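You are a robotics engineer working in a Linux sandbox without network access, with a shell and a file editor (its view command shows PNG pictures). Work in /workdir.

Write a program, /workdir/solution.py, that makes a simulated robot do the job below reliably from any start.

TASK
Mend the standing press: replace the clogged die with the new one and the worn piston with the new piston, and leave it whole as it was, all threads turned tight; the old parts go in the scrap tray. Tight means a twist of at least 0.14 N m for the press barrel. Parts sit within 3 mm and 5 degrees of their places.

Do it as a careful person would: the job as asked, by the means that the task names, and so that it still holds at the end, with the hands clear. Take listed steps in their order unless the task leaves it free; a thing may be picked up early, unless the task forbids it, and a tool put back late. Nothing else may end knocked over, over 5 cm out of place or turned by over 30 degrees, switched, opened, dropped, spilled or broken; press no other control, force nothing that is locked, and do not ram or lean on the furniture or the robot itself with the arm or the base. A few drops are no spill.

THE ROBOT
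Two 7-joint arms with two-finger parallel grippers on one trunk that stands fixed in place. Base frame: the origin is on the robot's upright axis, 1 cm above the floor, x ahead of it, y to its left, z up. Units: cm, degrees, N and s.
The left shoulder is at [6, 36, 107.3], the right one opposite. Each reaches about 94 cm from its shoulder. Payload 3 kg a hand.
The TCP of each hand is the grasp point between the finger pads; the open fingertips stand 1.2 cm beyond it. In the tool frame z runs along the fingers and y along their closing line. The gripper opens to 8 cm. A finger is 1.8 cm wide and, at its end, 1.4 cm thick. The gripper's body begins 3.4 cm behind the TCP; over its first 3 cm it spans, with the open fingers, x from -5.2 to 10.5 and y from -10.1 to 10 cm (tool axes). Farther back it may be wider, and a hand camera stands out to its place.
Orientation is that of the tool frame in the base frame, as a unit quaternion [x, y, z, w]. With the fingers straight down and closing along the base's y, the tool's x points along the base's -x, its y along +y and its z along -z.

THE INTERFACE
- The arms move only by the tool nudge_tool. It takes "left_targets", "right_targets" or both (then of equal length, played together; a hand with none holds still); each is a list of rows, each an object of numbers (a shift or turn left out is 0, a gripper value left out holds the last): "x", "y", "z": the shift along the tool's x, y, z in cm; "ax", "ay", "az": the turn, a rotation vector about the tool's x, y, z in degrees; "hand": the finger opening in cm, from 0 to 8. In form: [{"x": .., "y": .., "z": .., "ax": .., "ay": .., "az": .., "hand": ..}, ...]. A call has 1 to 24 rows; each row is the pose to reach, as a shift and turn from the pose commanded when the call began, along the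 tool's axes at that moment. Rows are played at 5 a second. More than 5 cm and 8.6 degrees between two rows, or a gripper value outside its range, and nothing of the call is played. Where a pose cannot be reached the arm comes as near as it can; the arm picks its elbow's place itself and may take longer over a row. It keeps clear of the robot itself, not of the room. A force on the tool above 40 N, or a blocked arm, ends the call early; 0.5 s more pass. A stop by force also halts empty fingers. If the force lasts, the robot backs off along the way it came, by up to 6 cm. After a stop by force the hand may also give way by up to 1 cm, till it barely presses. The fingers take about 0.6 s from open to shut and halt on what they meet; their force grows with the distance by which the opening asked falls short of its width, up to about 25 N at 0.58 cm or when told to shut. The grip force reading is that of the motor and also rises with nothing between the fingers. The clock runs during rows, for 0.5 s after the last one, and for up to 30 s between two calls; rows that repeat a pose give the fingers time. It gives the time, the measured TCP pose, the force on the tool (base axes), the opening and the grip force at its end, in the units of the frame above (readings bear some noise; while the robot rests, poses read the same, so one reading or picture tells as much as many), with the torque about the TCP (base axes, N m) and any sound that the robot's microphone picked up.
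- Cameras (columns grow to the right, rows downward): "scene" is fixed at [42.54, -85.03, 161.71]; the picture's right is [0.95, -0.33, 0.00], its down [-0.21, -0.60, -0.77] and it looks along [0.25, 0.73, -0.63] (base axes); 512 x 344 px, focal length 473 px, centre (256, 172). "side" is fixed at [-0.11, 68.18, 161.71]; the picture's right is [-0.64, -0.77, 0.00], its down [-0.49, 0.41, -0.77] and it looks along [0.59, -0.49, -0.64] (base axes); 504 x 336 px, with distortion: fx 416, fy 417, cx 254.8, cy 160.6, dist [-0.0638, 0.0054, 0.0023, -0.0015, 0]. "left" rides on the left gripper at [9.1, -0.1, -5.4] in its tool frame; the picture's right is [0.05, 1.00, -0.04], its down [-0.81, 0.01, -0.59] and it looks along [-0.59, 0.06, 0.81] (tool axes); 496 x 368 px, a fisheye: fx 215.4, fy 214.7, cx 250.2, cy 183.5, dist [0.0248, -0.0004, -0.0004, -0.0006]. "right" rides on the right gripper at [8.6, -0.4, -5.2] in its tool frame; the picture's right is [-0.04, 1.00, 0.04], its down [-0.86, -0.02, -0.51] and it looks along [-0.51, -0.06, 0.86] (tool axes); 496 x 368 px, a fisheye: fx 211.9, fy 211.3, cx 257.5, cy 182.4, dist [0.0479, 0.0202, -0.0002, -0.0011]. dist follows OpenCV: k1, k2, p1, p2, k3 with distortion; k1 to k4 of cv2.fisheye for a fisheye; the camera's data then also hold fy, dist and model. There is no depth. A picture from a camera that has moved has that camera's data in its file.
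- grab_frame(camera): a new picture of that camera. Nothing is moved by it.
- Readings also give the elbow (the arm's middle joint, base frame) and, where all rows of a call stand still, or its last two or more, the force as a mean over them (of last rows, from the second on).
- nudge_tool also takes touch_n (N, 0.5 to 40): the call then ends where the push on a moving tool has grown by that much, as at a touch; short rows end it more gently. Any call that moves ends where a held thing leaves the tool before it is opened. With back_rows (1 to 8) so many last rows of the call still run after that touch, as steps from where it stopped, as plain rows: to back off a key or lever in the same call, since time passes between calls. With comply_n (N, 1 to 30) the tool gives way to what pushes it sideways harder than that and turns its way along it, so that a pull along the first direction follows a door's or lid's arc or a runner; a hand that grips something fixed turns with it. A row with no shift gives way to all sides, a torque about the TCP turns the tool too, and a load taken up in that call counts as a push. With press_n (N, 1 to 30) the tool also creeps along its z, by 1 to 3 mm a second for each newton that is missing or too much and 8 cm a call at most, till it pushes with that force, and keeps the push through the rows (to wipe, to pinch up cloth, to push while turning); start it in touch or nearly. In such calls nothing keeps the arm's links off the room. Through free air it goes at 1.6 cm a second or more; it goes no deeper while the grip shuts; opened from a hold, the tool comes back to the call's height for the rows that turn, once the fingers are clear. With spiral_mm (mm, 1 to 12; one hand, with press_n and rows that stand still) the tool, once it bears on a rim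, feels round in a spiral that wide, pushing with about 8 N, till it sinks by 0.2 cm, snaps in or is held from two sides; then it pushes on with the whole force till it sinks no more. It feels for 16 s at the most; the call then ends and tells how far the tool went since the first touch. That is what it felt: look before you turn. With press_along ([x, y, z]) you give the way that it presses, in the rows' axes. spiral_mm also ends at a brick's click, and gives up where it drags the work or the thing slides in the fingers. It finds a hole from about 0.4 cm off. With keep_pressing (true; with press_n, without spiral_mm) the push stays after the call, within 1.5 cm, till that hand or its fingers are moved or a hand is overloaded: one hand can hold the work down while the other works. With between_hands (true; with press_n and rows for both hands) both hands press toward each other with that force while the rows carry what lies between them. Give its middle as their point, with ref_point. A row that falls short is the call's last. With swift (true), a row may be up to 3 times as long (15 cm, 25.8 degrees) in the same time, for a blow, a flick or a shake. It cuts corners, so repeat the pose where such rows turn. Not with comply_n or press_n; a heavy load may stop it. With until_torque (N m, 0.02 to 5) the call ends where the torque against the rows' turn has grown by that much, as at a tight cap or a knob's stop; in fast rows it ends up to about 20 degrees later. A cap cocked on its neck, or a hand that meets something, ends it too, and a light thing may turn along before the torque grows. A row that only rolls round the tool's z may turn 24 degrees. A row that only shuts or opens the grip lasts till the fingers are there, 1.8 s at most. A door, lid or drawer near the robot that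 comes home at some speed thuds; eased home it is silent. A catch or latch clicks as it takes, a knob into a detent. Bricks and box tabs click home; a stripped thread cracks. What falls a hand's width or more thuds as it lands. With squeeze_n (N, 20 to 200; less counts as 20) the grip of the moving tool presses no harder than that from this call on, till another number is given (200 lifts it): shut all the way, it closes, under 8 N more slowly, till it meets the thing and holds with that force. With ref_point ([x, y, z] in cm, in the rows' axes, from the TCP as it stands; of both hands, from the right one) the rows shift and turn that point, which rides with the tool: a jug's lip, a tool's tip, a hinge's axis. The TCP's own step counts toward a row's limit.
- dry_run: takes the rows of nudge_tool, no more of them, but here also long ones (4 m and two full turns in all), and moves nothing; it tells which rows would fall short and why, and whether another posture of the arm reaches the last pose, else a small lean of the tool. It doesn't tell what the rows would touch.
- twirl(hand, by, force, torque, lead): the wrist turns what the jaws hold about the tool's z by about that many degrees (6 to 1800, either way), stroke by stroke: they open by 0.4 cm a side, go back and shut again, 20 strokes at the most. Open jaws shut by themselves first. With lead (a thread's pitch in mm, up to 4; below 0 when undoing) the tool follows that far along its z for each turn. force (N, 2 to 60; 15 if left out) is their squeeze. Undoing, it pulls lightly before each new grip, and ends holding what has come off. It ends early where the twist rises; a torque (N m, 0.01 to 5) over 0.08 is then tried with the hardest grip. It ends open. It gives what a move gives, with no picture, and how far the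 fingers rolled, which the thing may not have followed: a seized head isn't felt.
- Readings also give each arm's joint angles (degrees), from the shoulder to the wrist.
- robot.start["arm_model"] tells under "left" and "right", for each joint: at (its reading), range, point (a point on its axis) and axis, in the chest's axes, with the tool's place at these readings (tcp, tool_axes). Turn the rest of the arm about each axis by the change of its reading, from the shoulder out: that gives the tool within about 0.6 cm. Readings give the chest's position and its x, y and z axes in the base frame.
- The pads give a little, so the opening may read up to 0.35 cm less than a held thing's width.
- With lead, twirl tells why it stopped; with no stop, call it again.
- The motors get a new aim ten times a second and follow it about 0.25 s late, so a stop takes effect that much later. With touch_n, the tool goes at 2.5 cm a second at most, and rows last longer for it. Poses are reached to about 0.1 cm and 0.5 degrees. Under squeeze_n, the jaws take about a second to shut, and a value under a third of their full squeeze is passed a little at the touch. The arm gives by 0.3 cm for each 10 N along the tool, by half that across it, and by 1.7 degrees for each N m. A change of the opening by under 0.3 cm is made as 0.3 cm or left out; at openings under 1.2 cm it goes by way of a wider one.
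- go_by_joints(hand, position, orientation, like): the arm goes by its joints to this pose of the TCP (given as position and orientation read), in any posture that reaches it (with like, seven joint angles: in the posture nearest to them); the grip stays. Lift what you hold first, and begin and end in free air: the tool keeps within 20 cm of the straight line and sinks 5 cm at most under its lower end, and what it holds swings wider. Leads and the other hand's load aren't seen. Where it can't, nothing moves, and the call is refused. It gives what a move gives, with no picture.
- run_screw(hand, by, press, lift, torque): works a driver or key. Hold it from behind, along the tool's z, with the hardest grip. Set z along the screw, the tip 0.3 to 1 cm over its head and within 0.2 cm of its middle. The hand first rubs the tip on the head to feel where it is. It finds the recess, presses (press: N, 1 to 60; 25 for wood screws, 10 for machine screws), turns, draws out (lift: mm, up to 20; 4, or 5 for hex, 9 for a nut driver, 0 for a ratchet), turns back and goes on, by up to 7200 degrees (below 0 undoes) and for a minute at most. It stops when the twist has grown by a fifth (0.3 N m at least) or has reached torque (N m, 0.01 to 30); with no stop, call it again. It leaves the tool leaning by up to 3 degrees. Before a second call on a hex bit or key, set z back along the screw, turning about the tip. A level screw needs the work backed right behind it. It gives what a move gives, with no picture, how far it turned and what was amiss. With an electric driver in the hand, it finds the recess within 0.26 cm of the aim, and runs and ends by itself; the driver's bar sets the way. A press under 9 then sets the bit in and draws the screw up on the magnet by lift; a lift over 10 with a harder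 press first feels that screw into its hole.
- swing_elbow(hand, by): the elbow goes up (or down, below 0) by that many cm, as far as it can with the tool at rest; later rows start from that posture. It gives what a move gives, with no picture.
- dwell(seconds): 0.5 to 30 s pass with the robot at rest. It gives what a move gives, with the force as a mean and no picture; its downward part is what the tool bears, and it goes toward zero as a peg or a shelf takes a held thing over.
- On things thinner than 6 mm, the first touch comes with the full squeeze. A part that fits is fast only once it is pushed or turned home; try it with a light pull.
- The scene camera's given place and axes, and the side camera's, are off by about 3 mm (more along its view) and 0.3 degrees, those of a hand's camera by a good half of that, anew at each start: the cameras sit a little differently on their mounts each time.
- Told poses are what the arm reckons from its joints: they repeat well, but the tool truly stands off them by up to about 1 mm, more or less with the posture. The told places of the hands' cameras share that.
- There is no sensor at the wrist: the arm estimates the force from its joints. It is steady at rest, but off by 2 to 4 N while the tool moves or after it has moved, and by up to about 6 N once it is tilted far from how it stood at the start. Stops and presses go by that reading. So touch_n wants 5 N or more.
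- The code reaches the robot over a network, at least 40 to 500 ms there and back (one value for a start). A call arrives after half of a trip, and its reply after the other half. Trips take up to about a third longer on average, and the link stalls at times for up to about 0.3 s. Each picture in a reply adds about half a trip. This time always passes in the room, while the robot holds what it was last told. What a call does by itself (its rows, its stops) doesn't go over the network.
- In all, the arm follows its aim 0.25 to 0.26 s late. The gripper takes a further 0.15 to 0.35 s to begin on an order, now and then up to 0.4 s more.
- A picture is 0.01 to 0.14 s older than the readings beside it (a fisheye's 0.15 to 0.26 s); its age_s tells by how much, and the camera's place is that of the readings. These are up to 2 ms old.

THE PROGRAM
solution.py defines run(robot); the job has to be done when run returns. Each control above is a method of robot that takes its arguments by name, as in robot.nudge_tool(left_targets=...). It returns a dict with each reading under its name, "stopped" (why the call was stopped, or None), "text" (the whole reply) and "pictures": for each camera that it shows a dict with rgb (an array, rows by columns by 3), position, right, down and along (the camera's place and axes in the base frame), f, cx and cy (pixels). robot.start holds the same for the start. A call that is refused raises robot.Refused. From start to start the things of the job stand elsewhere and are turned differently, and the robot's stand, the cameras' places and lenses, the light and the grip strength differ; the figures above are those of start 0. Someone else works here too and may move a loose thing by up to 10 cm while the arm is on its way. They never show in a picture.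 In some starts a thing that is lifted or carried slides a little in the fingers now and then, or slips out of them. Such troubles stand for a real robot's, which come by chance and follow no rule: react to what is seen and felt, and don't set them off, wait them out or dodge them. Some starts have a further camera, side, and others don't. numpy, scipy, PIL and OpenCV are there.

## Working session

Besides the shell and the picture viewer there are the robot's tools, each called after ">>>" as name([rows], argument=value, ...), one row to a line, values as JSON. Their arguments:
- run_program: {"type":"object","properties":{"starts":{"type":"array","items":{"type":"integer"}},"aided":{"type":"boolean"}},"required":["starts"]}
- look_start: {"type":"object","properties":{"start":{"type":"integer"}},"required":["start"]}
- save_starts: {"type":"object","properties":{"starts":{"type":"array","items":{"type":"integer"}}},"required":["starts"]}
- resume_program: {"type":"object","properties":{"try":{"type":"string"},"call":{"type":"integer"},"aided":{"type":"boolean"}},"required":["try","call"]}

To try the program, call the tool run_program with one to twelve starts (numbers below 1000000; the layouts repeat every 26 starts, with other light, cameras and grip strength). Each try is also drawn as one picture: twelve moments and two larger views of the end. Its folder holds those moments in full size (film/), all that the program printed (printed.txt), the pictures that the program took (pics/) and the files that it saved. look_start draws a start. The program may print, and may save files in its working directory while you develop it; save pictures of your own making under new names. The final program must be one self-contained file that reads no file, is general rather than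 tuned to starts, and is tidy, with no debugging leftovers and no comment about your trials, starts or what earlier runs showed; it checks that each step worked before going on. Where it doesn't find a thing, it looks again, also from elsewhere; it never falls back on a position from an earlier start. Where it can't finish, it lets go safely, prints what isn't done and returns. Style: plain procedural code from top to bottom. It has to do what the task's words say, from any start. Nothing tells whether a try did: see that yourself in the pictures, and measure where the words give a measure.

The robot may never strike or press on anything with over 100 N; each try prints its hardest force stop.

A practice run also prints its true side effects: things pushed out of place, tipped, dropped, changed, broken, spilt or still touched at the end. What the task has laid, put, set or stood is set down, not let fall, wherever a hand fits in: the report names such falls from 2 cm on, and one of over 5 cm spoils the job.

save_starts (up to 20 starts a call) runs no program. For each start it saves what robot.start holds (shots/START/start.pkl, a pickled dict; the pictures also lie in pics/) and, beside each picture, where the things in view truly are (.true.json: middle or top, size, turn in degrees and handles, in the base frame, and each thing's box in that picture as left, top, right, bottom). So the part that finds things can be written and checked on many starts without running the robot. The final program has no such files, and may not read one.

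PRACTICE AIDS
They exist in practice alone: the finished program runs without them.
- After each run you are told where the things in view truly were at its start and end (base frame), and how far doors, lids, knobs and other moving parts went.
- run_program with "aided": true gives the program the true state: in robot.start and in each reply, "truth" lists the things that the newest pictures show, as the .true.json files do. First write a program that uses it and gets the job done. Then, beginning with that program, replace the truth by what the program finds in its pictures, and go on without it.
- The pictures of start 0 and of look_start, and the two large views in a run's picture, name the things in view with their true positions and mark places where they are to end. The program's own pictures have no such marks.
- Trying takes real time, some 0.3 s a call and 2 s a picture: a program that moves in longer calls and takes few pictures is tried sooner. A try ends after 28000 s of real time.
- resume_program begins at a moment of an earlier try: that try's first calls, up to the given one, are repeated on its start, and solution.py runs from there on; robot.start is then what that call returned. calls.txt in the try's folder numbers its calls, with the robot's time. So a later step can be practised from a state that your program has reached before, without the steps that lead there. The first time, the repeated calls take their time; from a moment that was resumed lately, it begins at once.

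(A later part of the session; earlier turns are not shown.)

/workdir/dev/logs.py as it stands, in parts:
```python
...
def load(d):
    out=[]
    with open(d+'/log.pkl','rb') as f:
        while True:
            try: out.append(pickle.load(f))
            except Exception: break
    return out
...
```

```bash
cd /workdir && ls runs/039_start324/pics | grep png | awk -F_ '$1>=330 && $1<=426' | tr '\n' ' '; echo; grep -n "not seen in place" solution.py; cat > dev/die_crops2.py <<'EOF'
import json,glob,numpy as np
from PIL import Image, ImageDraw
P=(63.6,0.8,79.4); out=[]
for j in sorted(glob.glob('runs/039_start324/pics/*.json')):
    name=j.split('/')[-1][:-5]
    if 'true' in j or not 375<=int(name[:3])<=424 or name[4:] not in('left','right'): continue
    c=json.load(open(j)); d=np.array(P)-np.array(c['position'])
    x,y,z=d@np.array(c['right']),d@np.array(c['down']),d@np.array(c['along'])
    r=np.hypot(x,y); th=np.arctan2(r,z); k=c['dist']
    if th>1.0: continue
    td=th*(1+k[0]*th**2+k[1]*th**4+k[2]*th**6+k[3]*th**8)
    u=c['cx']+c['f']*td*x/r; v=c['cy']+c['fy']*td*y/r
    im=Image.open(j[:-5]+'.png').convert('RGB').crop((int(u-40),int(v-40),int(u+40),int(v+40))).resize((240,240),Image.LANCZOS)
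    ImageDraw.Draw(im).text((2,2),name,fill=(255,255,0)); out.append(im)
sheet=Image.new('RGB',(240*5,240*((len(out)+4)//5)))
for i,c in enumerate(out): sheet.paste(c,(240*(i%5),240*(i//5)))
sheet.save('dev/diecheck_324b.png'); print(len(out))
EOF
python3 dev/die_crops2.py; cmp solution.py runs/040_start346/solution.py && cmp solution.py dev/final_038.py && echo unchanged; grep -h -o "against [0-9.]*" runs/03[89]_*/printed.txt runs/040_*/printed.txt | sort | uniq -c; grep -H -v "The barrel is tight\|The press is mended" runs/03[89]_*/printed.txt runs/040_*/printed.txt | cut -c1-130
```

```text
331_right.png 339_left.png 344_left.png 347_left.png 352_left.png 355_left.png 360_left.png 363_left.png 367_left.png 373_left.png 379_left.png 400_left.png 407_left.png 414_left.png 424_left.png 
1269:        raise Mishap("not seen in place: " + ", ".join(cell.lost))
3
unchanged
      1 against 0.20
      3 against 0.22
      7 against 0.23
      4 against 0.24
      2 against 0.25
      1 against 0.27
      2 against 0.28
      1 against 0.31
      2 against 0.32
      1 against 0.35
      1 against 0.36
      1 against 0.39
runs/038_start303/printed.txt:install new piston: the wrist can't get to the new piston that way
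runs/038_start304/printed.txt:tighten barrel: the left hand stopped on its way (stopped in row 2 (left hand): the held thing left 
runs/038_start304/printed.txt:tighten barrel: not seen in place: bar
runs/039_start314/printed.txt:install new piston: the wrist can't get to the new piston that way
runs/039_start314/printed.txt:install new piston: the wrist can't get to the new piston that way
runs/039_start318/printed.txt:unscrew barrel: lifting the barrel was stopped (stopped in row 7 (left hand): the held thing left th
runs/039_start321/printed.txt:install new die: not seen in place: new die
runs/039_start322/printed.txt:tighten barrel: not seen in place: barrel
runs/039_start323/printed.txt:install bar: lifting the bar was stopped (stopped in row 7 (left hand): the held thing left the tool
runs/039_start324/printed.txt:install new die: not seen in place: new die
runs/039_start334/printed.txt:install new piston: the wrist can't get to the new piston that way
runs/039_start339/printed.txt:install new piston: the left hand stopped on its way (stopped in row 4 (left hand): the held thing l
runs/039_start339/printed.txt:install bar: the left hand stopped on its way (stopped in row 3 (left hand): the held thing left the
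runs/039_start341/printed.txt:put_aside bar: lifting the bar was stopped (stopped in row 8 (left hand): the held thing left the to
```

View /workdir/dev/diecheck_324b.png

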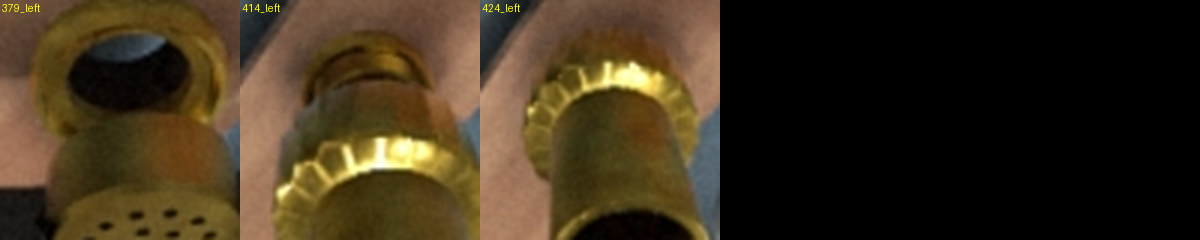

